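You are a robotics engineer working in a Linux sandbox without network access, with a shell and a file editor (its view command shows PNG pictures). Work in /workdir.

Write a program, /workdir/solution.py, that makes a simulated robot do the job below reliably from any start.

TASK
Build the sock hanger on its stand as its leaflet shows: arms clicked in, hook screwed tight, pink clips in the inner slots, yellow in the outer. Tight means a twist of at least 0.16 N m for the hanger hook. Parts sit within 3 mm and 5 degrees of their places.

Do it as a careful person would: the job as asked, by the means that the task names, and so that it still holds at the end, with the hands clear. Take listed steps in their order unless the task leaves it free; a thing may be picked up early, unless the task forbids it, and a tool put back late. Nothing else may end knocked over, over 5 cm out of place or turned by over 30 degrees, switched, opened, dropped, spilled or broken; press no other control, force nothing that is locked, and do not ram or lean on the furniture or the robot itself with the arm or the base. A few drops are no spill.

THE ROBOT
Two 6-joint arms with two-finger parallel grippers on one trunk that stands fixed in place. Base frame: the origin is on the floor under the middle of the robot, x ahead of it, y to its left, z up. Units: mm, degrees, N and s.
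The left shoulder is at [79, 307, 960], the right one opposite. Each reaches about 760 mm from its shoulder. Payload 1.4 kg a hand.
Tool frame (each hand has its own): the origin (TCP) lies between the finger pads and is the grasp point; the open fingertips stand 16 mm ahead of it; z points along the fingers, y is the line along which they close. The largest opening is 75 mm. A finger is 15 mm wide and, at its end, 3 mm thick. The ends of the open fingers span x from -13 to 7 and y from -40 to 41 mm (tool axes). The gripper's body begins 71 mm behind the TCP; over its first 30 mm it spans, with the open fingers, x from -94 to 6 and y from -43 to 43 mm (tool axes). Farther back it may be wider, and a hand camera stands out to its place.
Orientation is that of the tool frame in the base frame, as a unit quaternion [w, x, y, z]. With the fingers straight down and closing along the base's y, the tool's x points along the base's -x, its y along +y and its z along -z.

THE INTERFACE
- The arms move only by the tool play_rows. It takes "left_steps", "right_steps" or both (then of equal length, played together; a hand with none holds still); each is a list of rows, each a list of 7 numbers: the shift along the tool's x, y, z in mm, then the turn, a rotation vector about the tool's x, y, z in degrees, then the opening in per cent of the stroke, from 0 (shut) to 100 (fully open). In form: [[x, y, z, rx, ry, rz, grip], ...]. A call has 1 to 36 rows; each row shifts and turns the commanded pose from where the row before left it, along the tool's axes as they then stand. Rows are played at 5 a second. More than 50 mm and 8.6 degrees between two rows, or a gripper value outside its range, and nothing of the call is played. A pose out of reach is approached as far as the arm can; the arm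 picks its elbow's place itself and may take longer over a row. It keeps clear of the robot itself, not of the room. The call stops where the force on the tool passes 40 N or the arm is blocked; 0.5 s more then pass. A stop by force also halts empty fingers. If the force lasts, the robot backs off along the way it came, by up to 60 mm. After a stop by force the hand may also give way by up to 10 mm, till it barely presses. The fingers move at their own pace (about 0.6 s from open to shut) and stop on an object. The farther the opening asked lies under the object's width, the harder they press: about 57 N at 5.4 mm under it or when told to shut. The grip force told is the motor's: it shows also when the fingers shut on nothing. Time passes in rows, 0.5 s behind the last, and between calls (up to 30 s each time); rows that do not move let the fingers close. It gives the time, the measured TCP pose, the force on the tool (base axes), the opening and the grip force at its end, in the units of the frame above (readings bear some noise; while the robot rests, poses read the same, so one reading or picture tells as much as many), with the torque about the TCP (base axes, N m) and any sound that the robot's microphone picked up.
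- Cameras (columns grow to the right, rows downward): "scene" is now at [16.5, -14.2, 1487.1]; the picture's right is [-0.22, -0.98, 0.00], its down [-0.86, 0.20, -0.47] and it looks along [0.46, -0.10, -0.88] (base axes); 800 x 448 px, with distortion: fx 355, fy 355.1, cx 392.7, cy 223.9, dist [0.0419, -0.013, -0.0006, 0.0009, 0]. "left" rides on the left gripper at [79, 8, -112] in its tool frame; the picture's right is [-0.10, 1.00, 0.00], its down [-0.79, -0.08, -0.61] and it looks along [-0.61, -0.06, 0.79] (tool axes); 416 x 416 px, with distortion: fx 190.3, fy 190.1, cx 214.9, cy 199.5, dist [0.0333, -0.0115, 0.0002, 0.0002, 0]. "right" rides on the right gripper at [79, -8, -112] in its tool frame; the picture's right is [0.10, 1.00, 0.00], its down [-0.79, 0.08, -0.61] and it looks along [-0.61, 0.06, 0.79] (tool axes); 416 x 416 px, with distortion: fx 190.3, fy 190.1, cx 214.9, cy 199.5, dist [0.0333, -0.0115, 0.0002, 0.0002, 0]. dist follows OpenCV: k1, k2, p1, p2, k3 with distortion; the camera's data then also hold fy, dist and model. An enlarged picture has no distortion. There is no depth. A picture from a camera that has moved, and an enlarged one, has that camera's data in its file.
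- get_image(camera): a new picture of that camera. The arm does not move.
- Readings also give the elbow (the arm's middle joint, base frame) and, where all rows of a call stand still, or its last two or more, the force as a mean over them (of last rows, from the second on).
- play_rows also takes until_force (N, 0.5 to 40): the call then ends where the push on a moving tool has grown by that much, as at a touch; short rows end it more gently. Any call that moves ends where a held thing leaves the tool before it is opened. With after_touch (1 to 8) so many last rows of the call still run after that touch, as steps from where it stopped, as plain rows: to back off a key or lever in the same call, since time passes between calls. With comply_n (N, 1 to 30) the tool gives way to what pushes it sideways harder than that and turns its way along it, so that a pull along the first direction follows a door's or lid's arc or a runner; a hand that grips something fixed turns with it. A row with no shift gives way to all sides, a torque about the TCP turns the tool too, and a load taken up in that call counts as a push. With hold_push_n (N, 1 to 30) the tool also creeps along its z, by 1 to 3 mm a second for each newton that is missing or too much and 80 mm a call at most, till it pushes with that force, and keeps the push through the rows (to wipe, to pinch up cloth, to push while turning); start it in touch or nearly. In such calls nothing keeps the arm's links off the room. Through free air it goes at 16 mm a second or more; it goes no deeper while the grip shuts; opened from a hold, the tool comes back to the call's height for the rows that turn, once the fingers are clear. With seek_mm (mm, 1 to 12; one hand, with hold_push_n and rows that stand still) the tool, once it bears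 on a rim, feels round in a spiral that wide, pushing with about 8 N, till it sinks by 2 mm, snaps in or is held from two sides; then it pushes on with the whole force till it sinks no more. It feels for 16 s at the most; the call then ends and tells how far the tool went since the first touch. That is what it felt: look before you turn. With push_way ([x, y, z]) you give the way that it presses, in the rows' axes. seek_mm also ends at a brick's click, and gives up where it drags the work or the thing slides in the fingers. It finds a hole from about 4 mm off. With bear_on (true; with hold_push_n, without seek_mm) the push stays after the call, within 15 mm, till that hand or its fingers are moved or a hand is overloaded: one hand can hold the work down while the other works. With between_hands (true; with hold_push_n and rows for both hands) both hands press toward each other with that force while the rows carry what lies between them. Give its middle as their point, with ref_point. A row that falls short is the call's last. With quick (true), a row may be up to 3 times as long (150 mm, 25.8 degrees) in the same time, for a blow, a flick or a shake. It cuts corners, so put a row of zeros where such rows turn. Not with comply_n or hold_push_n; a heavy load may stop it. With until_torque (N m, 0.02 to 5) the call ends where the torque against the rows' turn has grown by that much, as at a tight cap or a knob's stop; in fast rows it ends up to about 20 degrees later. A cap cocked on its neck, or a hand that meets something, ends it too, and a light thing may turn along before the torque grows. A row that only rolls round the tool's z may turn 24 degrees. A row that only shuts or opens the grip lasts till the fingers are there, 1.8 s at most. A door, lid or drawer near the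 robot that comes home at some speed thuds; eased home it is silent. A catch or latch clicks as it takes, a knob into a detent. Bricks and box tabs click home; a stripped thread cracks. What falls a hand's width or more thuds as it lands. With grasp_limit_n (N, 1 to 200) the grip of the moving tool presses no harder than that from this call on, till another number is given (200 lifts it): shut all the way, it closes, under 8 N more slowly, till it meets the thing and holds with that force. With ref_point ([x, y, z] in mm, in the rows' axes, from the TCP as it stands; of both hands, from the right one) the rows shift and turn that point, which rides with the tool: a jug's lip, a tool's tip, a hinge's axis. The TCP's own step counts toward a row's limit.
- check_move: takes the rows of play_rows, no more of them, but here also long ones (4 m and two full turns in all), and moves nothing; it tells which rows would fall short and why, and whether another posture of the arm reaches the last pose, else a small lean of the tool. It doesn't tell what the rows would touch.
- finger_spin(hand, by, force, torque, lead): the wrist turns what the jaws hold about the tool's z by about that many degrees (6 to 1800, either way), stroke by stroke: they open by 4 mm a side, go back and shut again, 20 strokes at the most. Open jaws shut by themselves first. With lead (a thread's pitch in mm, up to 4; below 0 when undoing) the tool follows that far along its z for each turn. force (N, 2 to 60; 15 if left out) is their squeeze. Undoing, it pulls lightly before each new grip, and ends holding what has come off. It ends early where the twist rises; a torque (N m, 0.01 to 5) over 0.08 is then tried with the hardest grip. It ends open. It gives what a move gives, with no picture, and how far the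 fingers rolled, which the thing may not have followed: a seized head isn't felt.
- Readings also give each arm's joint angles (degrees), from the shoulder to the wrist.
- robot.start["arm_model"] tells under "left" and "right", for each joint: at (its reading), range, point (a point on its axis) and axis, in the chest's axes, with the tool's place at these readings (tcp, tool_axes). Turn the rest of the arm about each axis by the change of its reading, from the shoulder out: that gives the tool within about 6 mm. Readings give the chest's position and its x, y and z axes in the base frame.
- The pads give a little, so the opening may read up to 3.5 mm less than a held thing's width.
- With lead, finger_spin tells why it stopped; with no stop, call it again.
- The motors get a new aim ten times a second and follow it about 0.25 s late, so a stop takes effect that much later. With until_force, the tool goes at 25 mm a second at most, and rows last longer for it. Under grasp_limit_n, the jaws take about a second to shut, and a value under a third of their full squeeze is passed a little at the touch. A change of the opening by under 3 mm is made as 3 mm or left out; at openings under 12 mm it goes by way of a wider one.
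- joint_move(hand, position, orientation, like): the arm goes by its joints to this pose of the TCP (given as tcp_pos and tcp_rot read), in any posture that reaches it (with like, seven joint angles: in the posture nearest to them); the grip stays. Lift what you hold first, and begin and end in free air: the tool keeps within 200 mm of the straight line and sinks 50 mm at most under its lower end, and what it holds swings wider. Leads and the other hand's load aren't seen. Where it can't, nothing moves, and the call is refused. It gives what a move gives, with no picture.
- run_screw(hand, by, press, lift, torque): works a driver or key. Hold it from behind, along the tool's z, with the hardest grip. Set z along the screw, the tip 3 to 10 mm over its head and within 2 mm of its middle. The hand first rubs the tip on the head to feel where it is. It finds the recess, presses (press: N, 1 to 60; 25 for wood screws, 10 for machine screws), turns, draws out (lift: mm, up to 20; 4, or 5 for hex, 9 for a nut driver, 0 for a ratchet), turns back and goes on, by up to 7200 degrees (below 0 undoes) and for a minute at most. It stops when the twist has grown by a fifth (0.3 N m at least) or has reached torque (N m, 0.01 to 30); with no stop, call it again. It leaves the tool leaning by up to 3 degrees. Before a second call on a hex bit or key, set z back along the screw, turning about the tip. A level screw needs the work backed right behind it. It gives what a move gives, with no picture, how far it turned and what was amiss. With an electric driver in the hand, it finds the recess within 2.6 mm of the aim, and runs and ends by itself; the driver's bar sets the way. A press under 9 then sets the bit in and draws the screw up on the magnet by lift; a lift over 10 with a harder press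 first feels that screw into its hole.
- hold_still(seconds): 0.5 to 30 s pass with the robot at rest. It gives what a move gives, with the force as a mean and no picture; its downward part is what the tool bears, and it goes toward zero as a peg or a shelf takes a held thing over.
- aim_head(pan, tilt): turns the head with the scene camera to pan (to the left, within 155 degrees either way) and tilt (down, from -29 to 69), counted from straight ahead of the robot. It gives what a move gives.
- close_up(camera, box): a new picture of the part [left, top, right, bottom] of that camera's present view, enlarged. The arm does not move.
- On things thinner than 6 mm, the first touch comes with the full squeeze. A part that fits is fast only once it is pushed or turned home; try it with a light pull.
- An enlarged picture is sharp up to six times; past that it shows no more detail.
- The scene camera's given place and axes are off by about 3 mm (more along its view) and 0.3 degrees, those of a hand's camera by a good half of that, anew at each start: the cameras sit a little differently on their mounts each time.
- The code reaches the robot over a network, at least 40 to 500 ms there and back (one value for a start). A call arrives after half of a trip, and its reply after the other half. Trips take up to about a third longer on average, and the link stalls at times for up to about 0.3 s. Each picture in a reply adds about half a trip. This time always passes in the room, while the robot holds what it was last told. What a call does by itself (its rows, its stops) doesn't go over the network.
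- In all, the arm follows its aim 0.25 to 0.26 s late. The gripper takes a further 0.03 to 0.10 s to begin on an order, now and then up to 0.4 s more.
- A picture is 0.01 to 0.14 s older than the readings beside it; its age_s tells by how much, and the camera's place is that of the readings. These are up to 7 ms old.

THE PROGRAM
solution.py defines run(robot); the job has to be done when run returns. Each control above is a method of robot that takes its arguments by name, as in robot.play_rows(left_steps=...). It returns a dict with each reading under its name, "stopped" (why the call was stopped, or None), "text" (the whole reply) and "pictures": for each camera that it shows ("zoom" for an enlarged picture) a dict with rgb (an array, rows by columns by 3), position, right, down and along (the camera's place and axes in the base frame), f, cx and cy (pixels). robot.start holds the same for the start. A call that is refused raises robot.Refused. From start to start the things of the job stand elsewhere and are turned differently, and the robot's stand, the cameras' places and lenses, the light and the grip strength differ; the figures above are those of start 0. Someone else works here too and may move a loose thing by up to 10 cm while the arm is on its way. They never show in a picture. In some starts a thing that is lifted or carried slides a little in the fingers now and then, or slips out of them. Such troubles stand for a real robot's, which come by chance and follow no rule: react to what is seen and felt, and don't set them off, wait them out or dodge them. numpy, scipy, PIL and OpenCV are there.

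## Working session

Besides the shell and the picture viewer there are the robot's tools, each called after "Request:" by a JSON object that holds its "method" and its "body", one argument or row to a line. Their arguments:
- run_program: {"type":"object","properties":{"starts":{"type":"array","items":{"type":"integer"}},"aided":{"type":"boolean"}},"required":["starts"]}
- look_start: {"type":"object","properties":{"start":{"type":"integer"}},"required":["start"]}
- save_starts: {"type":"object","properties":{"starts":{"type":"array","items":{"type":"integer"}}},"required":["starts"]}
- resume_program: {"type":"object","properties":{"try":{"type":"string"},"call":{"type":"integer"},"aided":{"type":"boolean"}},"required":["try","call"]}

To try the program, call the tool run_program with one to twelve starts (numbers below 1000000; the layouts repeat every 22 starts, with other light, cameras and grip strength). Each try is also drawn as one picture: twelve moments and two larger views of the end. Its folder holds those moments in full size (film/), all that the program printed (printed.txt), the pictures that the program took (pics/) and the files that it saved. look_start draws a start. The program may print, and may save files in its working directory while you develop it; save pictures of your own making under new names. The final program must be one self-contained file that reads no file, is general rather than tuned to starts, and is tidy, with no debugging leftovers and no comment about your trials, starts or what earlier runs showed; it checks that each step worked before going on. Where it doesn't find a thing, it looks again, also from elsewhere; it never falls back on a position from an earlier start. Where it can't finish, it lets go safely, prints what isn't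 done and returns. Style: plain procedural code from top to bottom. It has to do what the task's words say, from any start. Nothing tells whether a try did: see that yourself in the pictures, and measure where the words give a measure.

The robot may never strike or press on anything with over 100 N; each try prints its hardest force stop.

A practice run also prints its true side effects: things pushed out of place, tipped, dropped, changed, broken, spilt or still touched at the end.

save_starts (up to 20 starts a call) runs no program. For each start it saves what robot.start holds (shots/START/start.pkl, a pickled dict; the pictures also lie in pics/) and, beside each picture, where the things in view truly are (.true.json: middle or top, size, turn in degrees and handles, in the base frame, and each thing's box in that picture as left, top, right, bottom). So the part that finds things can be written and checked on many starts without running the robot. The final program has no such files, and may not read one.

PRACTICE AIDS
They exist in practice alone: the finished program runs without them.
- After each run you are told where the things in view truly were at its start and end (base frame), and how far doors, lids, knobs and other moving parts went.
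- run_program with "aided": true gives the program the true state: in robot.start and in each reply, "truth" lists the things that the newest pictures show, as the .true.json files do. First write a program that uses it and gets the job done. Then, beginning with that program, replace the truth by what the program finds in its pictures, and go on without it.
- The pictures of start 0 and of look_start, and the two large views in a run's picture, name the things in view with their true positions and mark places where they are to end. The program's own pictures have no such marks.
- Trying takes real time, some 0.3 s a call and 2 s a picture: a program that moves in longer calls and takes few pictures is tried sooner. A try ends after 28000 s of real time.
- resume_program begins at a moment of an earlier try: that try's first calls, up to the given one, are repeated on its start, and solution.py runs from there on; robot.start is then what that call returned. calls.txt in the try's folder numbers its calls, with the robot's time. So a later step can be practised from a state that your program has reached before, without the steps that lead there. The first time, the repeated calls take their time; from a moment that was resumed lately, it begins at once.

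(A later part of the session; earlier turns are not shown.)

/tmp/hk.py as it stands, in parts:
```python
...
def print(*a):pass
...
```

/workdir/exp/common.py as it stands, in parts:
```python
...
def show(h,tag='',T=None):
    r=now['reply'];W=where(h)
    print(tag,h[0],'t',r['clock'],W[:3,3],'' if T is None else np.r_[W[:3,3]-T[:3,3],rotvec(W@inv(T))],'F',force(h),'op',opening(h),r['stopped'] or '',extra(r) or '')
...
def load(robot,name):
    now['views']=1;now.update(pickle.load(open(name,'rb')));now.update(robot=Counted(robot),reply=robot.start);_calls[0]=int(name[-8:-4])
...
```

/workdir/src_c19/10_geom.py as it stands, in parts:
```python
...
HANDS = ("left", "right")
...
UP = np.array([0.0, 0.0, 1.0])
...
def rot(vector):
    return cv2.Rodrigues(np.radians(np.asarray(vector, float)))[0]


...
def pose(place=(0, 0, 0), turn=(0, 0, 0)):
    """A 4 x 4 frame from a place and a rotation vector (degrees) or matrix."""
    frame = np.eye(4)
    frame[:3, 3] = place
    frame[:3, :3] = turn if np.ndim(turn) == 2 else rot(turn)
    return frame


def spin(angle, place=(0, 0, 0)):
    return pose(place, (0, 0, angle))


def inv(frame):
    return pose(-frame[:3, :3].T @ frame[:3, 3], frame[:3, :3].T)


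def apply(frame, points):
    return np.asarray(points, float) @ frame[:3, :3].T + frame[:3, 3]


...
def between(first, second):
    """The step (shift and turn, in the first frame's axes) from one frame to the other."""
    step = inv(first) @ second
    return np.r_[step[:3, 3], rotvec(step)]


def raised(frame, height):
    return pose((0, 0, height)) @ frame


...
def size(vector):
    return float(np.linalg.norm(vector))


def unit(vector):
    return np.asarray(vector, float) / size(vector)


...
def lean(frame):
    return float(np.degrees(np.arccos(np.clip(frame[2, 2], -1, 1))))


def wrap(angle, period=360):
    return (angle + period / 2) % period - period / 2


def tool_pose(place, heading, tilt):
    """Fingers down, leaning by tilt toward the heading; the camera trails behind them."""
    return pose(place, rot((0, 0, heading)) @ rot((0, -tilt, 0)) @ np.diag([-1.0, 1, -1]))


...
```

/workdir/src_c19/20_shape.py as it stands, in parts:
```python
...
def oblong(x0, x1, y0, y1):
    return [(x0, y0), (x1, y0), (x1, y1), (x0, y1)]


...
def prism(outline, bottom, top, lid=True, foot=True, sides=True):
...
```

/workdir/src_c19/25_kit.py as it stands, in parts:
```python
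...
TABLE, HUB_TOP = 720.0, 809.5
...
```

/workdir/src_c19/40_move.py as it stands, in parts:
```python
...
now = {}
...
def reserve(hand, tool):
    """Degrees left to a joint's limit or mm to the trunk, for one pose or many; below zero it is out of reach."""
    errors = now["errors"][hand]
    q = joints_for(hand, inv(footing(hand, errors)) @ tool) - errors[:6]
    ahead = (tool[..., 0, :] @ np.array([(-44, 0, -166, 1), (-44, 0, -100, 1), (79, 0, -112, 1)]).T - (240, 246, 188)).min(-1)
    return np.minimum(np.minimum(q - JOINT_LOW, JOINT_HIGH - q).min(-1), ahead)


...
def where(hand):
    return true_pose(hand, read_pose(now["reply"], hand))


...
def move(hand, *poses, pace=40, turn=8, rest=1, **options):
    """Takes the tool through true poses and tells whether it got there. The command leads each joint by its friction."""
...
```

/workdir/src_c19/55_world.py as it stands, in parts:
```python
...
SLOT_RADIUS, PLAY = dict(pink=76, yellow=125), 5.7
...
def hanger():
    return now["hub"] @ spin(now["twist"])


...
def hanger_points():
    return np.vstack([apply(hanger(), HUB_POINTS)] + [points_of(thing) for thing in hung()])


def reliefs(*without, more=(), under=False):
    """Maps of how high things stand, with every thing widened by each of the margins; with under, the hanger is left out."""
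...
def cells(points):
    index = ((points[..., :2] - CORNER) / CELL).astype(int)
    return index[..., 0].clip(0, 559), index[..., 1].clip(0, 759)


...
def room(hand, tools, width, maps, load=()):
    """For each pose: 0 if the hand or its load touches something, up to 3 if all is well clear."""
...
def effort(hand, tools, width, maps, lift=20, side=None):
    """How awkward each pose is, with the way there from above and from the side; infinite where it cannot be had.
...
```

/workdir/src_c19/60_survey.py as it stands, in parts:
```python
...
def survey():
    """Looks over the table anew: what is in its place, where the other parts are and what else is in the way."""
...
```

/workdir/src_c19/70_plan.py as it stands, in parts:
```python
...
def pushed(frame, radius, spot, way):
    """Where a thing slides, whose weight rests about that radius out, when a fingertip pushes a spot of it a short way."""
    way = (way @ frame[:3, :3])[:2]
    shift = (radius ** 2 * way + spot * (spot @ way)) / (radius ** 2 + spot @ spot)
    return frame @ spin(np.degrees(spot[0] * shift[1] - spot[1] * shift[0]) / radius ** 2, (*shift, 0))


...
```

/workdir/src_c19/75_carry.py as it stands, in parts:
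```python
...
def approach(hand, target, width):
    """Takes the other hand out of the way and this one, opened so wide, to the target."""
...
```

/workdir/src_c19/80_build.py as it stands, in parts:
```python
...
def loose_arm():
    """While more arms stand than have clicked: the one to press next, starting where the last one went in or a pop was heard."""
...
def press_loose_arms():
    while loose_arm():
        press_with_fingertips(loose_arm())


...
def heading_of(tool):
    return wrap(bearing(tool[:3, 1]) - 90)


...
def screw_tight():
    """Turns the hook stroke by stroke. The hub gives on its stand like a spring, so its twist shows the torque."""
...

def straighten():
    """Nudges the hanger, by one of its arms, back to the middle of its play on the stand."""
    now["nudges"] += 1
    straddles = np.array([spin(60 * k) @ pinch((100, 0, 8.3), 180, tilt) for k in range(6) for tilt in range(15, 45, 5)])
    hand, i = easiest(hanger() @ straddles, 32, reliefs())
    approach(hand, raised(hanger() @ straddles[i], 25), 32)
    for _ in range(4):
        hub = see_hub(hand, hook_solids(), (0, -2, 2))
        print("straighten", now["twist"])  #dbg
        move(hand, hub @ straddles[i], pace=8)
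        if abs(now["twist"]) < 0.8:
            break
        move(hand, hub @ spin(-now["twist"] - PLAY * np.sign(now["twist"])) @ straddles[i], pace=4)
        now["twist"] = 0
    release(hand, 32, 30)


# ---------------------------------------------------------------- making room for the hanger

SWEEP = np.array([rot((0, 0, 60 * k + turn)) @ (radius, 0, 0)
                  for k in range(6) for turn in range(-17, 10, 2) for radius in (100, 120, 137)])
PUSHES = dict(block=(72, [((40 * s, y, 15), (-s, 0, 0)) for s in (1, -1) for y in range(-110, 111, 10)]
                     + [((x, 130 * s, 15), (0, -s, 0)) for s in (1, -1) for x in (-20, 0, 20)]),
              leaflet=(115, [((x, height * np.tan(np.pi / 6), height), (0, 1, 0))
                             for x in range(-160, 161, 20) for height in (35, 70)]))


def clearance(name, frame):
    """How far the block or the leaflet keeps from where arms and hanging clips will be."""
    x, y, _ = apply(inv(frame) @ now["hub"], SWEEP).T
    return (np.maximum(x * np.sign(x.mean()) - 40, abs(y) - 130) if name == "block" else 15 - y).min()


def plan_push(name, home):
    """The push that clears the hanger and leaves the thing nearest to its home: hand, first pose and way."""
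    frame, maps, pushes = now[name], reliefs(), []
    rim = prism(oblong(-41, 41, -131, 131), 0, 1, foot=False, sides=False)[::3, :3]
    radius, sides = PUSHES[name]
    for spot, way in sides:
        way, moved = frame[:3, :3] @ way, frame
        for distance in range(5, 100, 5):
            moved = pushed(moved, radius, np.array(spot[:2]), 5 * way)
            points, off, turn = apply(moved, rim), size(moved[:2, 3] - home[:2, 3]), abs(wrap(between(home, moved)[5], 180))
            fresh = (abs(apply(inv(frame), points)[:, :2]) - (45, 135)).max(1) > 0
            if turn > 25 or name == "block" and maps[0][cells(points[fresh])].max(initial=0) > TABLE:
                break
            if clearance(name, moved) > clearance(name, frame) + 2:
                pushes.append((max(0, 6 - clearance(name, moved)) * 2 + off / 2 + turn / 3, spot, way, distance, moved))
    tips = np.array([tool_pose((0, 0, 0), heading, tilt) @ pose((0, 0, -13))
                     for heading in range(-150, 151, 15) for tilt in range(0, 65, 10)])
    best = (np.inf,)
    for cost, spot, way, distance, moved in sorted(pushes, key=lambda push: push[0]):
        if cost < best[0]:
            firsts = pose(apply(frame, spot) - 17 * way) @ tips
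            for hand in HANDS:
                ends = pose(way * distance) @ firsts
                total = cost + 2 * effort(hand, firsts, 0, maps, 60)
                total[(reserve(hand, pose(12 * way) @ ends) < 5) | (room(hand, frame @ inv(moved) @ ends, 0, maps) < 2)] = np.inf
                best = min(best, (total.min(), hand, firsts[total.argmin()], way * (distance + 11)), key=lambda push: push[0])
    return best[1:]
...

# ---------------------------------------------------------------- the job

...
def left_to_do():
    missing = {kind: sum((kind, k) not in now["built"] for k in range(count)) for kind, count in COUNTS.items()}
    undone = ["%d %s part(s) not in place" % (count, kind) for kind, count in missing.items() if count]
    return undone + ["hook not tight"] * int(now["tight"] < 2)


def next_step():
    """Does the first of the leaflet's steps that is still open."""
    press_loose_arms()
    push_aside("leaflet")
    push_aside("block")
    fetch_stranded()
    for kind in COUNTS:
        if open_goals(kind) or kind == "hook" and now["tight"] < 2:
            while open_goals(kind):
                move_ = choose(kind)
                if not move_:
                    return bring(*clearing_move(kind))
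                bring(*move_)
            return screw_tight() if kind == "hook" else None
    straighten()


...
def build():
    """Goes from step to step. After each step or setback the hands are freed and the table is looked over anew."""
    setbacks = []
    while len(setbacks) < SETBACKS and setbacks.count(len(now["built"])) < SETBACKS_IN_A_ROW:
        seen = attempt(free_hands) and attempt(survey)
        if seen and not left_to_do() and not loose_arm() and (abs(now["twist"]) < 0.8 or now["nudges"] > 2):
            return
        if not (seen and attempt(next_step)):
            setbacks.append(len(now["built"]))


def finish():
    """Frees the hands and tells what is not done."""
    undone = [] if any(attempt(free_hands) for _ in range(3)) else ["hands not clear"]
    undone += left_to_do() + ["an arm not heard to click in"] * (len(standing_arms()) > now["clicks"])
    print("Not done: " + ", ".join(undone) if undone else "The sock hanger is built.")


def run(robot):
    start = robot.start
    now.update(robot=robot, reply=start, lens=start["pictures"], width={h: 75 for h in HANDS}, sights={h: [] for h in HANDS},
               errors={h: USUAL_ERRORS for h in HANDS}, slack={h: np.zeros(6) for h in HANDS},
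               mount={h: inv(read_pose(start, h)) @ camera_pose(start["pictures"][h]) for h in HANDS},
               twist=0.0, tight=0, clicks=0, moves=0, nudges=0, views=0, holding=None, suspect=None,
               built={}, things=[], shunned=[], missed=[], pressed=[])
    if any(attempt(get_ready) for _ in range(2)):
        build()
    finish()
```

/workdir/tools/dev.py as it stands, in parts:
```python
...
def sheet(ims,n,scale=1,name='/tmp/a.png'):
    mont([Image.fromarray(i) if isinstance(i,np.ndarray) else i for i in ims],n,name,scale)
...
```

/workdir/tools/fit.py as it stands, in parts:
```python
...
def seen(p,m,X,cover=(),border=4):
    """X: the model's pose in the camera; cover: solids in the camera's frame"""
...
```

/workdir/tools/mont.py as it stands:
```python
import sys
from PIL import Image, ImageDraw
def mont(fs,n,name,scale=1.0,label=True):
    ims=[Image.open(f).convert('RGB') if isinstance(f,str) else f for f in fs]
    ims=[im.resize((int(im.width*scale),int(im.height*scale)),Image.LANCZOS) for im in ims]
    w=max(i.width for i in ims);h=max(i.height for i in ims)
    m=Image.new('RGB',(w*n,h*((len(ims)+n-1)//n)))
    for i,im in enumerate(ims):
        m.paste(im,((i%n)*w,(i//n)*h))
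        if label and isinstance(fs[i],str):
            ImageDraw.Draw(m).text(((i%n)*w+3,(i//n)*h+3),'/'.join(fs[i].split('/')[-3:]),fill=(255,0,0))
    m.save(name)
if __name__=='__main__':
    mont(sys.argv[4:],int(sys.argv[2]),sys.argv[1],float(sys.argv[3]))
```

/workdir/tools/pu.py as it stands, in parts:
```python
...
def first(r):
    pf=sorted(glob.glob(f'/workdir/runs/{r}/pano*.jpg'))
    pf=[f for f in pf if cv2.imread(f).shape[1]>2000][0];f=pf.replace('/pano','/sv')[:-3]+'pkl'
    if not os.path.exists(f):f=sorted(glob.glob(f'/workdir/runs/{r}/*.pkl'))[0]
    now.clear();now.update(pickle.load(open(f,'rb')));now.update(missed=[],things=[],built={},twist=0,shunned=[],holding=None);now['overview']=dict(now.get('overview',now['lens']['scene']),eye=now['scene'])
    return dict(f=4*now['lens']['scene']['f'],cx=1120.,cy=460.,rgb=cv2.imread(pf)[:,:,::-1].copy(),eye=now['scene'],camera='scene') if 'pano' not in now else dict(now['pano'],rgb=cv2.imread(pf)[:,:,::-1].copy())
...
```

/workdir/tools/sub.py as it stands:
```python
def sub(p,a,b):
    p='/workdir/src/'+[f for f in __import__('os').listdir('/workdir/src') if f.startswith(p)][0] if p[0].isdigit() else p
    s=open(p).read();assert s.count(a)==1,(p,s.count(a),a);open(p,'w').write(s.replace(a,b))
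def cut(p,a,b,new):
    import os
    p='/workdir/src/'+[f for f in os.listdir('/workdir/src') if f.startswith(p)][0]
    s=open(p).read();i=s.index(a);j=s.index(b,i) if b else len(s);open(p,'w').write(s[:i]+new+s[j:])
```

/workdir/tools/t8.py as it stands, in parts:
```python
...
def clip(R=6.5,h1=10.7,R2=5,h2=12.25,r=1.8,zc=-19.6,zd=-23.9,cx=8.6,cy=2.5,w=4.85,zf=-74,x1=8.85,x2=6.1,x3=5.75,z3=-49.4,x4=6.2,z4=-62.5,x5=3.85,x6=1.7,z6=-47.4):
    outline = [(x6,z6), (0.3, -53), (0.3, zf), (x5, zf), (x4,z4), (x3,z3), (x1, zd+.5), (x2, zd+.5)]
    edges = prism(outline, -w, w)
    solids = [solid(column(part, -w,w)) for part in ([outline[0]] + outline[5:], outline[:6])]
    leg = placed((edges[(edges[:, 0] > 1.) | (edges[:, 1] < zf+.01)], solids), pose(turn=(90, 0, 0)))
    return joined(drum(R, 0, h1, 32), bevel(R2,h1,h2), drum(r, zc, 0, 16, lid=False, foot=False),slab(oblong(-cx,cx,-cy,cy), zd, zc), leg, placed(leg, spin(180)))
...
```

```bash
cd /workdir && python3 - <<'EOF'
import sys; sys.path.insert(0,'tools')
from sub import *
cut('80','SWEEP = np.array','# ---------------------------------------------------------------- the job','''SWEEP = np.array([rot((0, 0, 60 * k + turn)) @ (radius, 0, 0)
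                  for k in range(6) for turn in range(-17, 10, 2) for radius in (100, 120, 137)])
CLIP_TIPS = np.array([rot((0, 0, 60 * k + turn)) @ (radius + 5, 0, 0)
                      for k in range(6) for turn in (-2, 2) for radius in SLOT_RADIUS.values()])
PUSHES = dict(block=(72, [((40 * s, y, 15), (-s, 0, 0)) for s in (1, -1) for y in range(-110, 111, 10)]
                     + [((x, 130 * s, 15), (0, -s, 0)) for s in (1, -1) for x in (-20, 0, 20)]),
              leaflet=(115, [((x, height * np.tan(np.pi / 6), height), (0, 1, 0))
                             for x in range(-160, 161, 20) for height in (35, 70)]))


def clearance(name, frame, spots=SWEEP):
    """How far the block or the leaflet keeps from some spots, such as where arms and hanging clips will swing."""
    x, y, _ = apply(inv(frame) @ now["hub"], spots).T
    return (np.maximum(x * np.sign(x.mean()) - 40, abs(y) - 130) if name == "block" else 15 - y).min()


def from_home(name, frame):
    """How far the block or the leaflet is shifted and turned from where it was first seen."""
    change = between(now["homes"].setdefault(name, now[name]), frame)
    return size(change[:2]), abs(wrap(change[5], 180))


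def plan_push(name, rating, longest):
    """The push that leaves the thing best rated: hand, first pose and way. A place that is no gain is rated infinite."""
    frame, maps, pushes = now[name], reliefs(), []
    rim = prism(oblong(-41, 41, -131, 131), 0, 1, foot=False, sides=False)[::3, :3]
    radius, sides = PUSHES[name]
    for spot, way in sides:
        way, moved = frame[:3, :3] @ way, frame
        for distance in range(5, longest + 1, 5):
            moved = pushed(moved, radius, np.array(spot[:2]), 5 * way)
            points = apply(moved, rim)
            fresh = (abs(apply(inv(frame), points)[:, :2]) - (45, 135)).max(1) > 0
            if from_home(name, moved)[1] > 25 or name == "block" and maps[0][cells(points[fresh])].max(initial=0) > TABLE:
                break
            pushes.append((rating(moved), spot, way, distance, moved))
    tips = np.array([tool_pose((0, 0, 0), heading, tilt) @ pose((0, 0, -13))
                     for heading in range(-150, 151, 15) for tilt in range(0, 65, 10)])
    best = (np.inf,)
    for cost, spot, way, distance, moved in sorted(pushes, key=lambda push: push[0]):
        if cost < best[0]:
            firsts = pose(apply(frame, spot) - 17 * way) @ tips
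            for hand in HANDS:
                ends = pose(way * distance) @ firsts
                total = cost + 2 * effort(hand, firsts, 0, maps, 60)
                total[(reserve(hand, pose(12 * way) @ ends) < 5) | (room(hand, frame @ inv(moved) @ ends, 0, maps) < 2)] = np.inf
                if total.min() < best[0]:  #dbg
                    now["plan"] = spot, distance, moved  #dbg
                best = min(best, (total.min(), hand, firsts[total.argmin()], way * (distance + 11)), key=lambda push: push[0])
    return best[1:]


def shove(hand, first, way):
    """Pushes along the table with the shut fingertips and looks at what came of it."""
    approach(hand, raised(first, 25), 0)
    if move(hand, first, pace=10):
        move(hand, pose(way) @ first, pace=5, until_force=22)
    show(hand, "pushed", pose(way) @ first)  #dbg
    move(hand, pose(-10 * unit(way)) @ where(hand), pose(-10 * unit(way) + 60 * UP) @ where(hand), pace=20)
    survey()


def push_aside(name):
    """Pushes the block of clips or the leaflet aside, as little as will do, if it stands under the hanger."""
    def rating(frame):
        gap, (off, turn) = clearance(name, frame), from_home(name, frame)
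        return max(0, 6 - gap) * 2 + off / 2 + turn / 3 if gap > clearance(name, now[name]) + 2 else np.inf

    for _ in range(5):
        print(name, round(clearance(name, now[name]), 1), np.round(from_home(name, now[name]), 1))  #dbg
        push = plan_push(name, rating, 95) if clearance(name, now[name]) < 1 else ()
        if not push:
            break
        shove(*push)


def push_back():
    """Pushes the empty block back toward its home in short strokes, as far as the hanging clips leave room."""
    def prospect(frame):
        return from_home("block", frame)[0] - 0.6 * clearance("block", frame, CLIP_TIPS)

    def rating(frame):
        gains = prospect(frame) < prospect(now["block"]) - 1
        return 3 * prospect(frame) if gains and clearance("block", frame, CLIP_TIPS) > 6 else np.inf

    for _ in range(8):
        print("back", round(clearance("block", now["block"], CLIP_TIPS), 1), np.round(from_home("block", now["block"]), 1))  #dbg
        push = plan_push("block", rating, 35) if from_home("block", now["block"])[0] > 46 else ()
        if not push:
            break
        print("plan", now["plan"][:2], round(clearance("block", now["plan"][2], CLIP_TIPS), 1), np.round(from_home("block", now["plan"][2]), 1))  #dbg
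        shove(*push)


''')
EOF
cat > tools/back.py <<'EOF'
exec(open('/workdir/tools/dev.py').read())
ims=[]
for run in sys.argv[1:]:
  for R in (62,85):
    fs=sorted(glob.glob(f'runs/{run}/sv*.pkl'))
    home=pickle.load(open(fs[1],'rb'))['block']
    now.clear();now.update(pickle.load(open(fs[-1],'rb')));now['homes']=dict(block=home)
    P=hanger_points();low=P[P[:,2]<753];cl=now['clutter'];cl=cl[(cl[:,2]>TABLE+1)&(cl[:,2]<753)]
    Fs=[now['block']];tips=[]
    def shove(hand,first,way):
        spot,d,_=now['plan'];F=now['block']
        for _ in range(d//5):F=pushed(F,R,np.array(spot[:2]),5*unit(way))
        now['block']=F;Fs.append(F);tips.append((first[:3,3],first[:3,3]+way));print('    ',hand,round(heading_of(first)),round(180-lean(first)),'t',round(time.time()-t0,1))
    print(run,R);t0=time.time();push_back()
    im=np.full((700,700,3),255,np.uint8);h=now['hub'][:3,3]
    px=lambda p:np.c_[350-(p[:,1]-h[1]),350-(p[:,0]-h[0])].astype(int)
    for pts,c in ((cl,(0,0,0)),(P,(0,200,200)),(low,(255,0,0))):
        q=px(pts).clip(0,699);im[q[:,1],q[:,0]]=c
    for F,c in [(home,(0,160,0))]+[(F,(190,190,190)) for F in Fs[:-1]]+[(Fs[-1],(0,0,255))]:
        cv2.polylines(im,[px(apply(F,[(40,130,0),(-40,130,0),(-40,-130,0),(40,-130,0)]))],True,c,1)
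    for t in tips:cv2.arrowedLine(im,*[tuple(int(v) for v in u) for u in px(np.array(t))],(255,0,255),1)
    ims.append(im[150:650,150:650])
sheet(ims,4 if len(ims)>4 else 2)
EOF
python3 tools/back.py 062_start162 062_start164 059_start140 059_start142
```

```text
062_start162 62
back 9.4 [61.1 17.8]
plan ((-40, 110, 15), 15) 7.1 [55.7 12.7]
     right -105 0 t 0.2
back 8.0 [56.4 12.3]
plan ((-40, 90, 15), 5) 6.3 [54.2 10.6]
     right -105 0 t 0.3
back 6.6 [54.5 10.4]
062_start162 85
back 9.4 [61.1 17.8]
plan ((-40, 110, 15), 15) 7.1 [55.7 12.7]
     right -105 0 t 0.1
back 5.9 [54.7 13.2]
062_start164 62
back 20.1 [110.   22.8]
plan ((40, 20, 15), 35) 13.6 [79.2 16.8]
     right -75 0 t 0.1
back 11.7 [79.2 15.2]
plan ((40, 30, 15), 5) 10.3 [74.9 14.1]
     left -75 40 t 0.3
back 10.0 [74.9 13.9]
plan ((40, 40, 15), 5) 8.1 [70.8 12.5]
     left -60 50 t 0.4
back 7.9 [70.9 12.3]
062_start164 85
back 20.1 [110.   22.8]
plan ((40, 20, 15), 35) 13.6 [79.2 16.8]
     right -75 0 t 0.1
back 13.3 [79.2 18.2]
plan ((40, 40, 15), 5) 9.9 [75.2 16.8]
     right -90 0 t 0.3
back 9.6 [75.2 17.1]
plan ((40, 40, 15), 5) 6.1 [71.2 15.7]
     right -90 0 t 0.5
back 5.8 [71.1 16. ]
059_start140 62
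back 12.4 [62.2 14.4]
plan ((-40, 110, 15), 15) 9.4 [56.9  9.4]
     right -105 0 t 0.1
back 10.2 [57.7  9. ]
plan ((-40, 100, 15), 10) 7.2 [54.   5.5]
     right -105 0 t 0.3
back 7.8 [54.5  5.2]
059_start140 85
back 12.4 [62.2 14.4]
plan ((-40, 110, 15), 15) 9.4 [56.9  9.4]
     right -105 0 t 0.1
back 8.2 [55.9  9.9]
plan ((-40, 80, 15), 5) 6.2 [53.5  8.1]
     right -105 0 t 0.3
back 5.8 [53.1  8.3]
059_start142 62
back 17.3 [104.5  20.6]
plan ((-40, -50, 15), 35) 12.9 [80.   9.1]
     right -90 0 t 0.1
back 17.9 [82.1  7.1]
plan ((-20, 130, 15), 35) 17.8 [75.8  5.1]
     left -150 0 t 0.3
back 17.8 [75.5  5. ]
plan ((-40, -70, 15), 10) 11.9 [69.6  1.6]
     right -90 0 t 0.5
back 12.4 [70.1  1.1]
plan ((-40, 50, 15), 5) 8.9 [66.5  2.6]
     left -75 30 t 0.8
back 9.1 [66.7  2.9]
plan ((-40, -70, 15), 5) 6.1 [63.7  1.2]
     right -90 0 t 0.9
back 6.3 [64.  1.]
059_start142 85
back 17.3 [104.5  20.6]
plan ((-40, -50, 15), 35) 12.9 [80.   9.1]
     right -90 0 t 0.1
back 7.4 [77.9 11.3]
plan ((-40, -100, 15), 15) 9.9 [72.8  6.1]
     right -90 0 t 0.3
back 8.0 [71.7  6.7]
plan ((-20, 130, 15), 30) 7.8 [65.3  5.1]
     left -150 10 t 0.4
back 7.8 [65.6  5.2]
plan ((-40, -100, 15), 5) 6.1 [63.5  3.5]
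     right -90 10 t 0.5
back 5.8 [63.2  3.7]
```

```bash
cd /workdir && python3 - <<'EOF'
import sys; sys.path.insert(0,'tools')
from sub import *
cut('80','def push_back():','# ---------------------------------------------------------------- the job','''def push_back():
    """Pushes the empty block back in short strokes, as near to its home as the hanging clips leave room for."""
    home = now["homes"]["block"]
    away = unit(home[:3, 0] * (home[:3, 0] @ (home - now["hub"])[:3, 3]))
    places = (pose(away * off) @ home @ spin(turn) for off in itertools.count(0, 2) for turn in sorted(range(-20, 21, 2), key=abs))
    goal = next(place for place in places if clearance("block", place, CLIP_TIPS) > 6)
    print("goal", from_home("block", goal))  #dbg

    def miss(frame):
        change = between(goal, frame)
        return np.hypot(size(change[:2]), 1.5 * wrap(change[5], 180))

    def rating(frame):
        return miss(frame) if miss(frame) < miss(now["block"]) - 2 and clearance("block", frame, CLIP_TIPS) > 7 else np.inf

    for _ in range(8):
        print("back", round(clearance("block", now["block"], CLIP_TIPS), 1), np.round(from_home("block", now["block"]), 1), round(miss(now["block"]), 1))  #dbg
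        push = plan_push("block", rating, 35) if from_home("block", now["block"])[0] > 47 else ()
        if not push:
            break
        print("plan", now["plan"][:2], round(clearance("block", now["plan"][2], CLIP_TIPS), 1), np.round(from_home("block", now["plan"][2]), 1))  #dbg
        shove(*push)


''')
EOF
python3 tools/back.py 062_start162 062_start164 059_start140 059_start142
```

```text
062_start162 62
goal (44.0, np.float64(14.0))
back 9.4 [61.1 17.8] 51.8
plan ((-40, 110, 15), 15) 7.1 [55.7 12.7]
     right -105 0 t 0.4
back 8.0 [56.4 12.3] 43.4
plan ((40, -90, 15), 35) 27.4 [71.   0.2]
     right -30 10 t 1.2
back 25.7 [68.9  1.5] 32.3
plan ((-40, 60, 15), 25) 10.8 [55.  10.1]
     right -105 0 t 1.5
back 12.1 [56.7 11.4] 20.0
plan ((-20, -130, 15), 20) 10.0 [47.9 12.5]
     right 60 30 t 1.7
back 9.9 [47.8 12.5] 4.7
plan ((-40, 60, 15), 5) 7.1 [44.8 14.2]
     right -90 0 t 1.9
back 7.4 [45.1 14.4] 1.3
062_start162 85
goal (44.0, np.float64(14.0))
back 9.4 [61.1 17.8] 51.8
plan ((-40, 110, 15), 15) 7.1 [55.7 12.7]
     right -105 0 t 0.3
back 5.9 [54.7 13.2] 44.0
plan ((40, -90, 15), 25) 20.4 [65.5  4.3]
     right -30 10 t 1.3
back 21.7 [67.3  5.4] 38.6
plan ((-40, 100, 15), 35) 10.6 [55.5  6.9]
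     right -105 0 t 1.5
back 8.2 [53.   5.5] 21.8
plan ((0, -130, 15), 15) 8.2 [48.9  5.5]
     right 60 30 t 1.8
back 8.2 [48.9  5.5] 13.7
plan ((40, -100, 15), 10) 13.4 [52.6  8.9]
     right 0 10 t 2.0
back 13.9 [53.3  8.6] 12.4
plan ((-40, 110, 15), 15) 9.9 [48.8 13.6]
     right -90 0 t 2.1
back 8.9 [47.7 13.1] 4.9
plan ((-20, -130, 15), 5) 8.4 [46.  13.4]
     right 60 30 t 2.2
back 8.4 [46.  13.4] 2.8
062_start164 62
goal (66.0, np.float64(0.0))
back 20.1 [110.   22.8] 55.8
plan ((40, 50, 15), 35) 11.0 [85.  11.4]
     right -90 0 t 0.2
back 17.5 [86.3  9.3] 25.0
plan ((40, 80, 15), 30) 11.6 [70.9  1.5]
     right -90 10 t 0.3
back 13.2 [72.7  2.7] 7.8
plan ((40, -40, 15), 5) 9.3 [68.6  1.4]
     left -75 30 t 0.6
back 9.5 [68.8  1.1] 3.4
062_start164 85
goal (66.0, np.float64(0.0))
back 20.1 [110.   22.8] 55.8
plan ((40, 50, 15), 35) 11.0 [85.  11.4]
     right -90 0 t 0.1
back 8.9 [83.7 13.5] 28.0
plan ((40, 30, 15), 5) 7.3 [79.3 12.4]
     left -75 40 t 0.3
back 7.7 [79.2 12.7] 24.6
plan ((40, 10, 15), 5) 7.1 [74.5 12.2]
     left -75 40 t 0.4
back 7.2 [74.5 12.3] 22.4
059_start140 62
goal (45.999999999999986, np.float64(9.999999999999986))
back 12.4 [62.2 14.4] 41.3
plan ((-40, 110, 15), 15) 9.4 [56.9  9.4]
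     right -105 0 t 0.2
back 10.2 [57.7  9. ] 33.3
plan ((-40, 100, 15), 10) 7.2 [54.   5.5]
     right -105 0 t 0.9
back 7.8 [54.5  5.2] 28.6
plan ((40, -100, 15), 20) 17.2 [61.4  1.7]
     right -15 30 t 1.7
back 16.3 [60.3  2.3] 21.2
plan ((-40, 80, 15), 10) 11.7 [56.1  5.8]
     right -105 0 t 2.1
back 12.2 [56.7  6.2] 18.1
plan ((-20, -130, 15), 15) 10.7 [51.3  7. ]
     right 60 30 t 2.3
back 10.6 [51.2  7.1] 6.8
plan ((-40, 50, 15), 5) 7.4 [47.7  8.6]
     right -105 0 t 2.6
back 7.7 [48.   8.9] 3.4
059_start140 85
goal (45.999999999999986, np.float64(9.999999999999986))
back 12.4 [62.2 14.4] 41.3
plan ((-40, 110, 15), 15) 9.4 [56.9  9.4]
     right -105 0 t 0.2
back 8.2 [55.9  9.9] 33.6
plan ((40, -90, 15), 30) 24.9 [68.5  0.8]
     right -30 10 t 0.9
back 26.5 [70.7  0.5] 30.4
plan ((-40, 40, 15), 20) 11.6 [55.8  5.2]
     right -105 0 t 1.1
back 10.6 [54.8  4.1] 17.5
plan ((-20, -130, 15), 15) 9.2 [50.4  4.8]
     right 60 30 t 1.3
back 9.3 [50.5  4.8] 9.1
plan ((-40, 80, 15), 5) 7.3 [48.   6.5]
     right -105 0 t 1.4
back 6.9 [47.7  6.3] 5.8
059_start142 62
goal (64.0, np.float64(0.0))
back 17.3 [104.5  20.6] 56.7
plan ((-40, -50, 15), 35) 12.9 [80.   9.1]
     right -90 0 t 0.1
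back 17.9 [82.1  7.1] 35.0
plan ((-20, 130, 15), 35) 17.8 [75.8  5.1]
     left -150 0 t 0.3
back 17.8 [75.5  5. ] 14.1
plan ((-40, -110, 15), 15) 12.3 [70.  0.]
     right -75 20 t 0.4
back 12.9 [70.7  0.4] 6.8
plan ((-40, 50, 15), 5) 9.4 [67.1  1.1]
     left -75 30 t 0.6
back 9.7 [67.3  1.4] 4.2
plan ((-40, -90, 15), 5) 7.2 [65.   0.4]
     right -90 10 t 0.7
back 7.5 [65.3  0.5] 1.5
059_start142 85
goal (64.0, np.float64(0.0))
back 17.3 [104.5  20.6] 56.7
plan ((-40, -50, 15), 35) 12.9 [80.   9.1]
     right -90 0 t 0.1
back 7.4 [77.9 11.3] 33.6
plan ((-20, 130, 15), 30) 7.3 [75.   9.7]
     left -150 10 t 0.3
back 7.3 [75.3  9.8] 18.7
plan ((-40, -110, 15), 15) 12.3 [69.6  4.8]
     right -90 20 t 0.4
back 10.8 [68.7  5.3] 9.2
plan ((-40, -60, 15), 5) 8.0 [65.4  3.6]
     right -90 0 t 0.6
back 7.7 [65.1  3.9] 5.9
```

View /tmp/a.png

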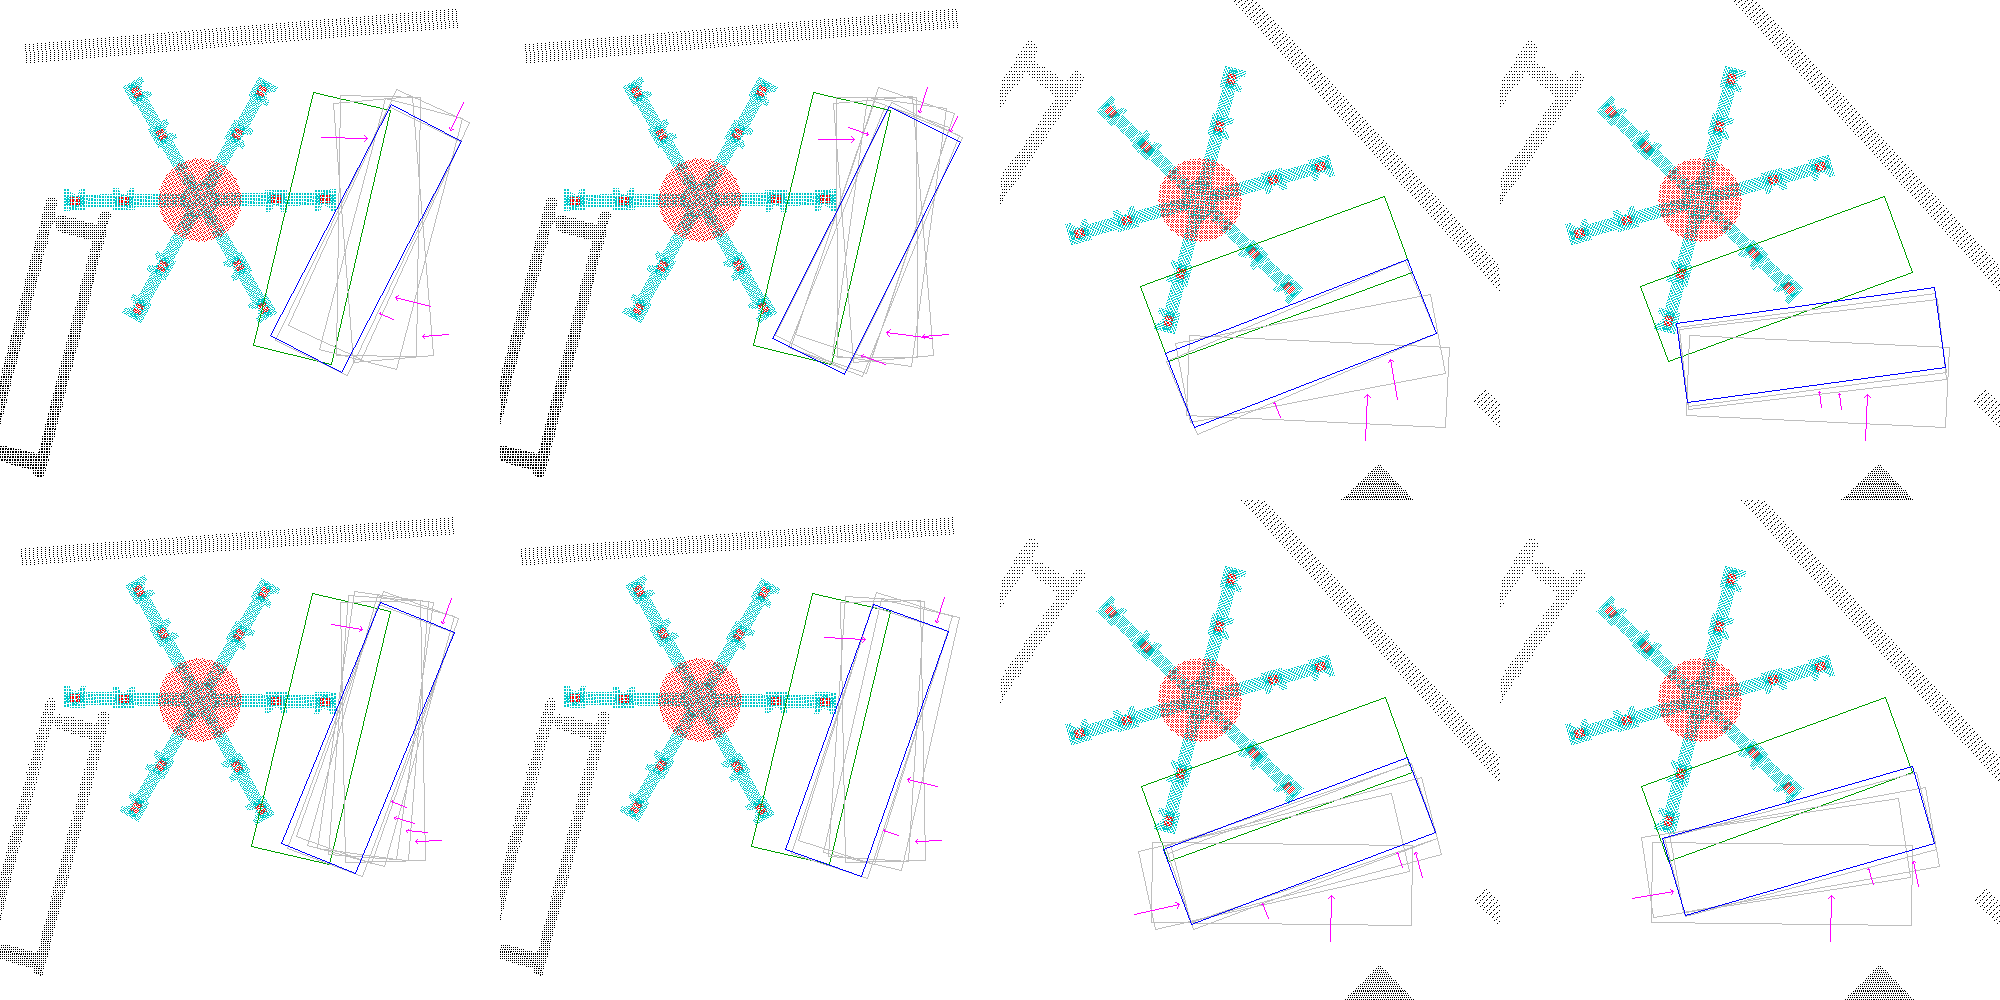

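```bash
cd /workdir && python3 - <<'EOF'
import sys; sys.path.insert(0,'tools')
from sub import *
sub('80','''    """How far the block or the leaflet is shifted and turned from where it was first seen."""
    change = between(now["homes"].setdefault(name, now[name]), frame)
''','''    """How far a frame of the block or the leaflet is shifted and turned from where it stood before any push."""
    change = between(now["homes"].get(name, now[name]), frame)
''')
cut('80','def shove(','# ---------------------------------------------------------------- the job','''def shove(hand, first, way):
    """Pushes along the table with the shut fingertips."""
    approach(hand, raised(first, 25), 0)
    if move(hand, first, pace=10):
        move(hand, pose(way) @ first, pace=5, until_force=22)
    show(hand, "pushed", pose(way) @ first)  #dbg
    move(hand, pose(-10 * unit(way)) @ where(hand), pose(-10 * unit(way) + 60 * UP) @ where(hand), pace=20)


def push_aside(name):
    """Pushes the block of clips or the leaflet aside, as little as will do, if it stands under the hanger."""
    def rating(frame):
        gap, (off, turn) = clearance(name, frame), from_home(name, frame)
        return max(0, 6 - gap) * 2 + off / 2 + turn / 3 if gap > clearance(name, now[name]) + 2 else np.inf

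    for _ in range(5):
        print(name, round(clearance(name, now[name]), 1), np.round(from_home(name, now[name]), 1))  #dbg
        push = plan_push(name, rating, 95) if clearance(name, now[name]) < 1 else ()
        if not push:
            break
        now["homes"].setdefault(name, now[name])
        shove(*push)
        survey()


def crowding(frame, gap):
    """Whether the block, standing so, comes nearer than that to a hanging clip."""
    return clearance("block", frame, CLIP_TIPS) < gap


def block_astray():
    """Whether the block is still to be pushed toward its home, or off the hanging clips."""
    print("back", round(clearance("block", now["block"], CLIP_TIPS), 1), np.round(from_home("block", now["block"]), 1))  #dbg
    return now["strokes"] > 0 and (from_home("block", now["block"])[0] > 47 or crowding(now["block"], 3))


def push_back():
    """Gives the empty block a short stroke toward the place nearest to its home that the hanging clips leave free."""
    home, turns = now["homes"].get("block", now["block"]), sorted(range(-20, 21, 2), key=abs)
    away = unit(home[:3, 0] * (home[:3, 0] @ (home - now["hub"])[:3, 3]))
    places = (pose(away * off) @ home @ spin(turn) for off in range(0, 200, 2) for turn in turns)
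    goal = next(place for place in places if not crowding(place, 6))

    def miss(frame):
        change = between(goal, frame)
        return np.hypot(size(change[:2]), 1.5 * wrap(change[5], 180))

    def rating(frame):
        gain = miss(frame) < miss(now["block"]) - 2 or crowding(now["block"], 3)
        return miss(frame) if gain and not crowding(frame, 7) else np.inf

    push = plan_push("block", rating, 35)
    now["strokes"] = now["strokes"] - 1 if push else 0
    if push:
        print("plan", np.round(from_home("block", goal)), now["plan"][:2], round(clearance("block", now["plan"][2], CLIP_TIPS), 1), np.round(from_home("block", now["plan"][2]), 1))  #dbg
        shove(*push)


''')
sub('80','''    """Does the first of the leaflet's steps that is still open."""
    press_loose_arms()
    push_aside("leaflet")
''','''    """Does the first of the leaflet's steps that is still open; when none is, tidies up."""
    press_loose_arms()
    if not left_to_do():
        return straighten() if crooked() else push_back() if block_astray() else None
    push_aside("leaflet")
''')
sub('80','''            return screw_tight() if kind == "hook" else None
    straighten()
''','''            return screw_tight() if kind == "hook" else None
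''')
sub('80','''not loose_arm() and (abs(now["twist"]) < 0.8 or now["nudges"] > 2):''','''not (loose_arm() or crooked() or block_astray()):''')
sub('80','''def straighten():''','''def crooked():
    return abs(now["twist"]) >= 0.8 and now["nudges"] < 3


def straighten():''')
sub('80','''else "The sock hanger is built.")
''','''else "The sock hanger is built.")
    for name in now["homes"]:
        if from_home(name, now[name])[0] > 50:
            print("Not back in its place: the %s, pushed %d mm aside to make room." % (name, from_home(name, now[name])[0]))
''')
sub('80','''nudges=0, views=0, holding=None, suspect=None,
               built={}, things=[]''','''nudges=0, strokes=10, views=0, holding=None, suspect=None,
               built={}, homes={}, things=[]''')
sub('80','# ---------------------------------------------------------------- making room for the hanger','# ---------------------------------------------------------------- making room for the hanger, and tidying up')
EOF
cat > /tmp/resume.py <<'EOF'
def main(robot):
    import glob
    r={True:'062_start162',False:'062_start164'}[robot.start['clock']>1850]
    fs=sorted(glob.glob('/workdir/runs/%s/sv*.pkl'%r))
    home=pickle.load(open(fs[1],'rb'))['block']
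    load(robot,fs[-1]);now.update(homes=dict(block=home),strokes=10);build();finish()
EOF
tools/build.sh exp/common.py /tmp/resume.py; sed -n '/^def panorama/,/^def ramp/p' src/60_survey.py
```

```text
2537 solution.py
def panorama(camera):
    """One sharp picture, put together from nine enlarged ones and toned like the first overview of the table."""
    plain = dict(now["robot"].get_image(camera=camera)["pictures"][camera], eye=eye_of(camera))
    zoom, lower = (4, 40) if camera == "scene" else (3, -1)
    frame = np.array(plain["rgb"].shape[1::-1])
    middle, half = frame // 2 + (0, lower), frame // (2 * zoom)
    width, height = zoom * (6 * half - 28)
    whole = dict(rgb=np.zeros((height, width, 3), np.uint8), eye=plain["eye"], camera=camera, f=zoom * plain["f"],
                 cx=width / 2 + zoom * (plain["cx"] - middle[0]), cy=height / 2 + zoom * (plain["cy"] - middle[1]))
    spots = (np.indices((20, 10)).T.reshape(-1, 2) + 0.5) * frame / (20, 10)
    ground = on_level(plain, spots / (1, 1 + (camera in HANDS)), TABLE)
    ground = ground[np.argsort(from_hub(ground))[:80]]
    tone = np.median(shades_at(now["overview"], spots_of(now["overview"], ground)) / shades_at(plain, spots_of(plain, ground)), 0)
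    for place in itertools.product((-1, 0, 1), repeat=2):
        centre = middle + place * (2 * half - 8)
        tile = now["robot"].close_up(camera=camera, box=[*map(int, centre - half), *map(int, centre + half)])["pictures"]["zoom"]
        same = spots_of(plain, apply(plain["eye"], 99 * rays(tile, spots)))
        gain = np.median(shades_at(plain, same) / shades_at(tile, spots.astype(int)), 0)
        k = whole["f"] / tile["f"]
        fit_in = np.array([[k, 0, whole["cx"] - k * tile["cx"]], [0, k, whole["cy"] - k * tile["cy"]]])
        cv2.warpAffine((tile["rgb"] * gain * tone).clip(0, 255).astype(np.uint8), fit_in, (int(width), int(height)), whole["rgb"],
                       borderMode=cv2.BORDER_TRANSPARENT)
    return whole


def ramp(value, low, high):
```

Request:
{"method": "resume_program", "body": {
  "try": "062_start162",
  "call": 1036
}}

```text
start 162: the program ran to its end; ended at 2356 s after 187 calls; force stops 0; side effects: none; picture: runs/064_start162/film.png
truly, at the start (base frame, mm): hanger arm middle [251.0, 63.0, 738.0], turned -104.0 degrees; pink hanger clip middle [376.0, -196.0, 769.0], turned -103.0 degrees; yellow hanger clip middle [366.0, -238.0, 769.0], turned -103.0 degrees; hanger arm middle [297.0, 51.0, 738.0], turned -104.0 degrees; pink hanger clip middle [408.0, -248.0, 769.0], turned -103.0 degrees; yellow hanger clip middle [419.0, -206.0, 769.0], turned -103.0 degrees; hanger arm middle [344.0, 39.0, 738.0], turned -104.0 degrees; pink hanger clip middle [461.0, -216.0, 769.0], turned -103.0 degrees; yellow hanger clip middle [451.0, -259.0, 769.0], turned -103.0 degrees; hanger arm middle [390.0, 27.0, 738.0], turned -104.0 degrees; pink hanger clip middle [494.0, -269.0, 769.0], turned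 -103.0 degrees; yellow hanger clip middle [504.0, -226.0, 769.0], turned -103.0 degrees; hanger arm middle [437.0, 15.0, 738.0], turned -104.0 degrees; pink hanger clip middle [547.0, -236.0, 769.0], turned -103.0 degrees; yellow hanger clip middle [537.0, -279.0, 769.0], turned -103.0 degrees; hanger arm middle [483.0, 3.0, 738.0], turned -104.0 degrees
truly, at the end (base frame, mm): hanger arm middle [506.0, -44.0, 810.0], turned 90.0 degrees; pink hanger clip middle [571.0, -157.0, 788.0], turned -29.0 degrees; yellow hanger clip middle [397.0, -58.0, 788.0], turned -30.0 degrees; hanger arm middle [504.0, -195.0, 810.0], turned -90.0 degrees; pink hanger clip middle [440.0, -158.0, 788.0], turned 30.0 degrees; yellow hanger clip middle [506.0, -246.0, 788.0], turned -91.0 degrees; hanger arm middle [440.0, -81.0, 810.0], turned 150.0 degrees; pink hanger clip middle [571.0, -81.0, 788.0], turned -149.0 degrees; yellow hanger clip middle [614.0, -182.0, 788.0], turned -31.0 degrees; hanger arm middle [439.0, -157.0, 810.0], turned -150.0 degrees; pink hanger clip middle [504.0, -43.0, 788.0], turned -90.0 degrees; yellow hanger clip middle [398.0, -183.0, 788.0], turned -150.0 degrees; hanger arm middle [571.0, -83.0, 810.0], turned 30.0 degrees; pink hanger clip middle [440.0, -83.0, 788.0], turned -30.0 degrees; yellow hanger clip middle [504.0, 5.0, 788.0], turned -92.0 degrees; hanger arm middle [570.0, -159.0, 810.0], turned -30.0 degrees
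['The sock hanger is built.']
calls 1223 real 1572 built 19
```

Request:
{"method": "resume_program", "body": {
  "try": "062_start164",
  "call": 1125
}}

```text
start 164: the program ran to its end; ended at 1875 s after 97 calls; force stops 0; side effects: none; picture: runs/065_start164/film.png
truly, at the start (base frame, mm): hanger arm middle [447.0, 164.0, 738.0], turned -125.0 degrees; pink hanger clip middle [421.0, -89.0, 769.0], turned -160.0 degrees; yellow hanger clip middle [380.0, -105.0, 769.0], turned -160.0 degrees; hanger arm middle [486.0, 136.0, 738.0], turned -125.0 degrees; pink hanger clip middle [395.0, -146.0, 769.0], turned -160.0 degrees; yellow hanger clip middle [437.0, -131.0, 769.0], turned -160.0 degrees; hanger arm middle [526.0, 109.0, 738.0], turned -125.0 degrees; pink hanger clip middle [452.0, -172.0, 769.0], turned -160.0 degrees; yellow hanger clip middle [411.0, -187.0, 769.0], turned -160.0 degrees; hanger arm middle [565.0, 82.0, 738.0], turned -125.0 degrees; pink hanger clip middle [426.0, -228.0, 769.0], turned -160.0 degrees; yellow hanger clip middle [467.0, -213.0, 769.0], turned -160.0 degrees; hanger arm middle [605.0, 55.0, 738.0], turned -125.0 degrees; pink hanger clip middle [483.0, -254.0, 769.0], turned -160.0 degrees; yellow hanger clip middle [441.0, -270.0, 769.0], turned -160.0 degrees; hanger arm middle [644.0, 27.0, 738.0], turned -125.0 degrees
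truly, at the end (base frame, mm): hanger arm middle [447.0, -103.0, 810.0], turned 166.0 degrees; pink hanger clip middle [573.0, -68.0, 788.0], turned -134.0 degrees; yellow hanger clip middle [608.0, -33.0, 788.0], turned -134.0 degrees; hanger arm middle [592.0, -144.0, 810.0], turned -14.0 degrees; pink hanger clip middle [467.0, -178.0, 788.0], turned 47.0 degrees; yellow hanger clip middle [486.0, -4.0, 788.0], turned 106.0 degrees; hanger arm middle [466.0, -176.0, 810.0], turned -135.0 degrees; pink hanger clip middle [499.0, -50.0, 788.0], turned 107.0 degrees; yellow hanger clip middle [398.0, -93.0, 788.0], turned 167.0 degrees; hanger arm middle [538.0, -197.0, 810.0], turned -75.0 degrees; pink hanger clip middle [540.0, -197.0, 788.0], turned 104.0 degrees; yellow hanger clip middle [553.0, -243.0, 788.0], turned -75.0 degrees; hanger arm middle [574.0, -71.0, 810.0], turned 45.0 degrees; pink hanger clip middle [446.0, -105.0, 788.0], turned 169.0 degrees; yellow hanger clip middle [433.0, -212.0, 788.0], turned -135.0 degrees; hanger arm middle [501.0, -50.0, 810.0], turned 105.0 degrees
['The sock hanger is built.']
calls 1222 real 1150 built 19
```

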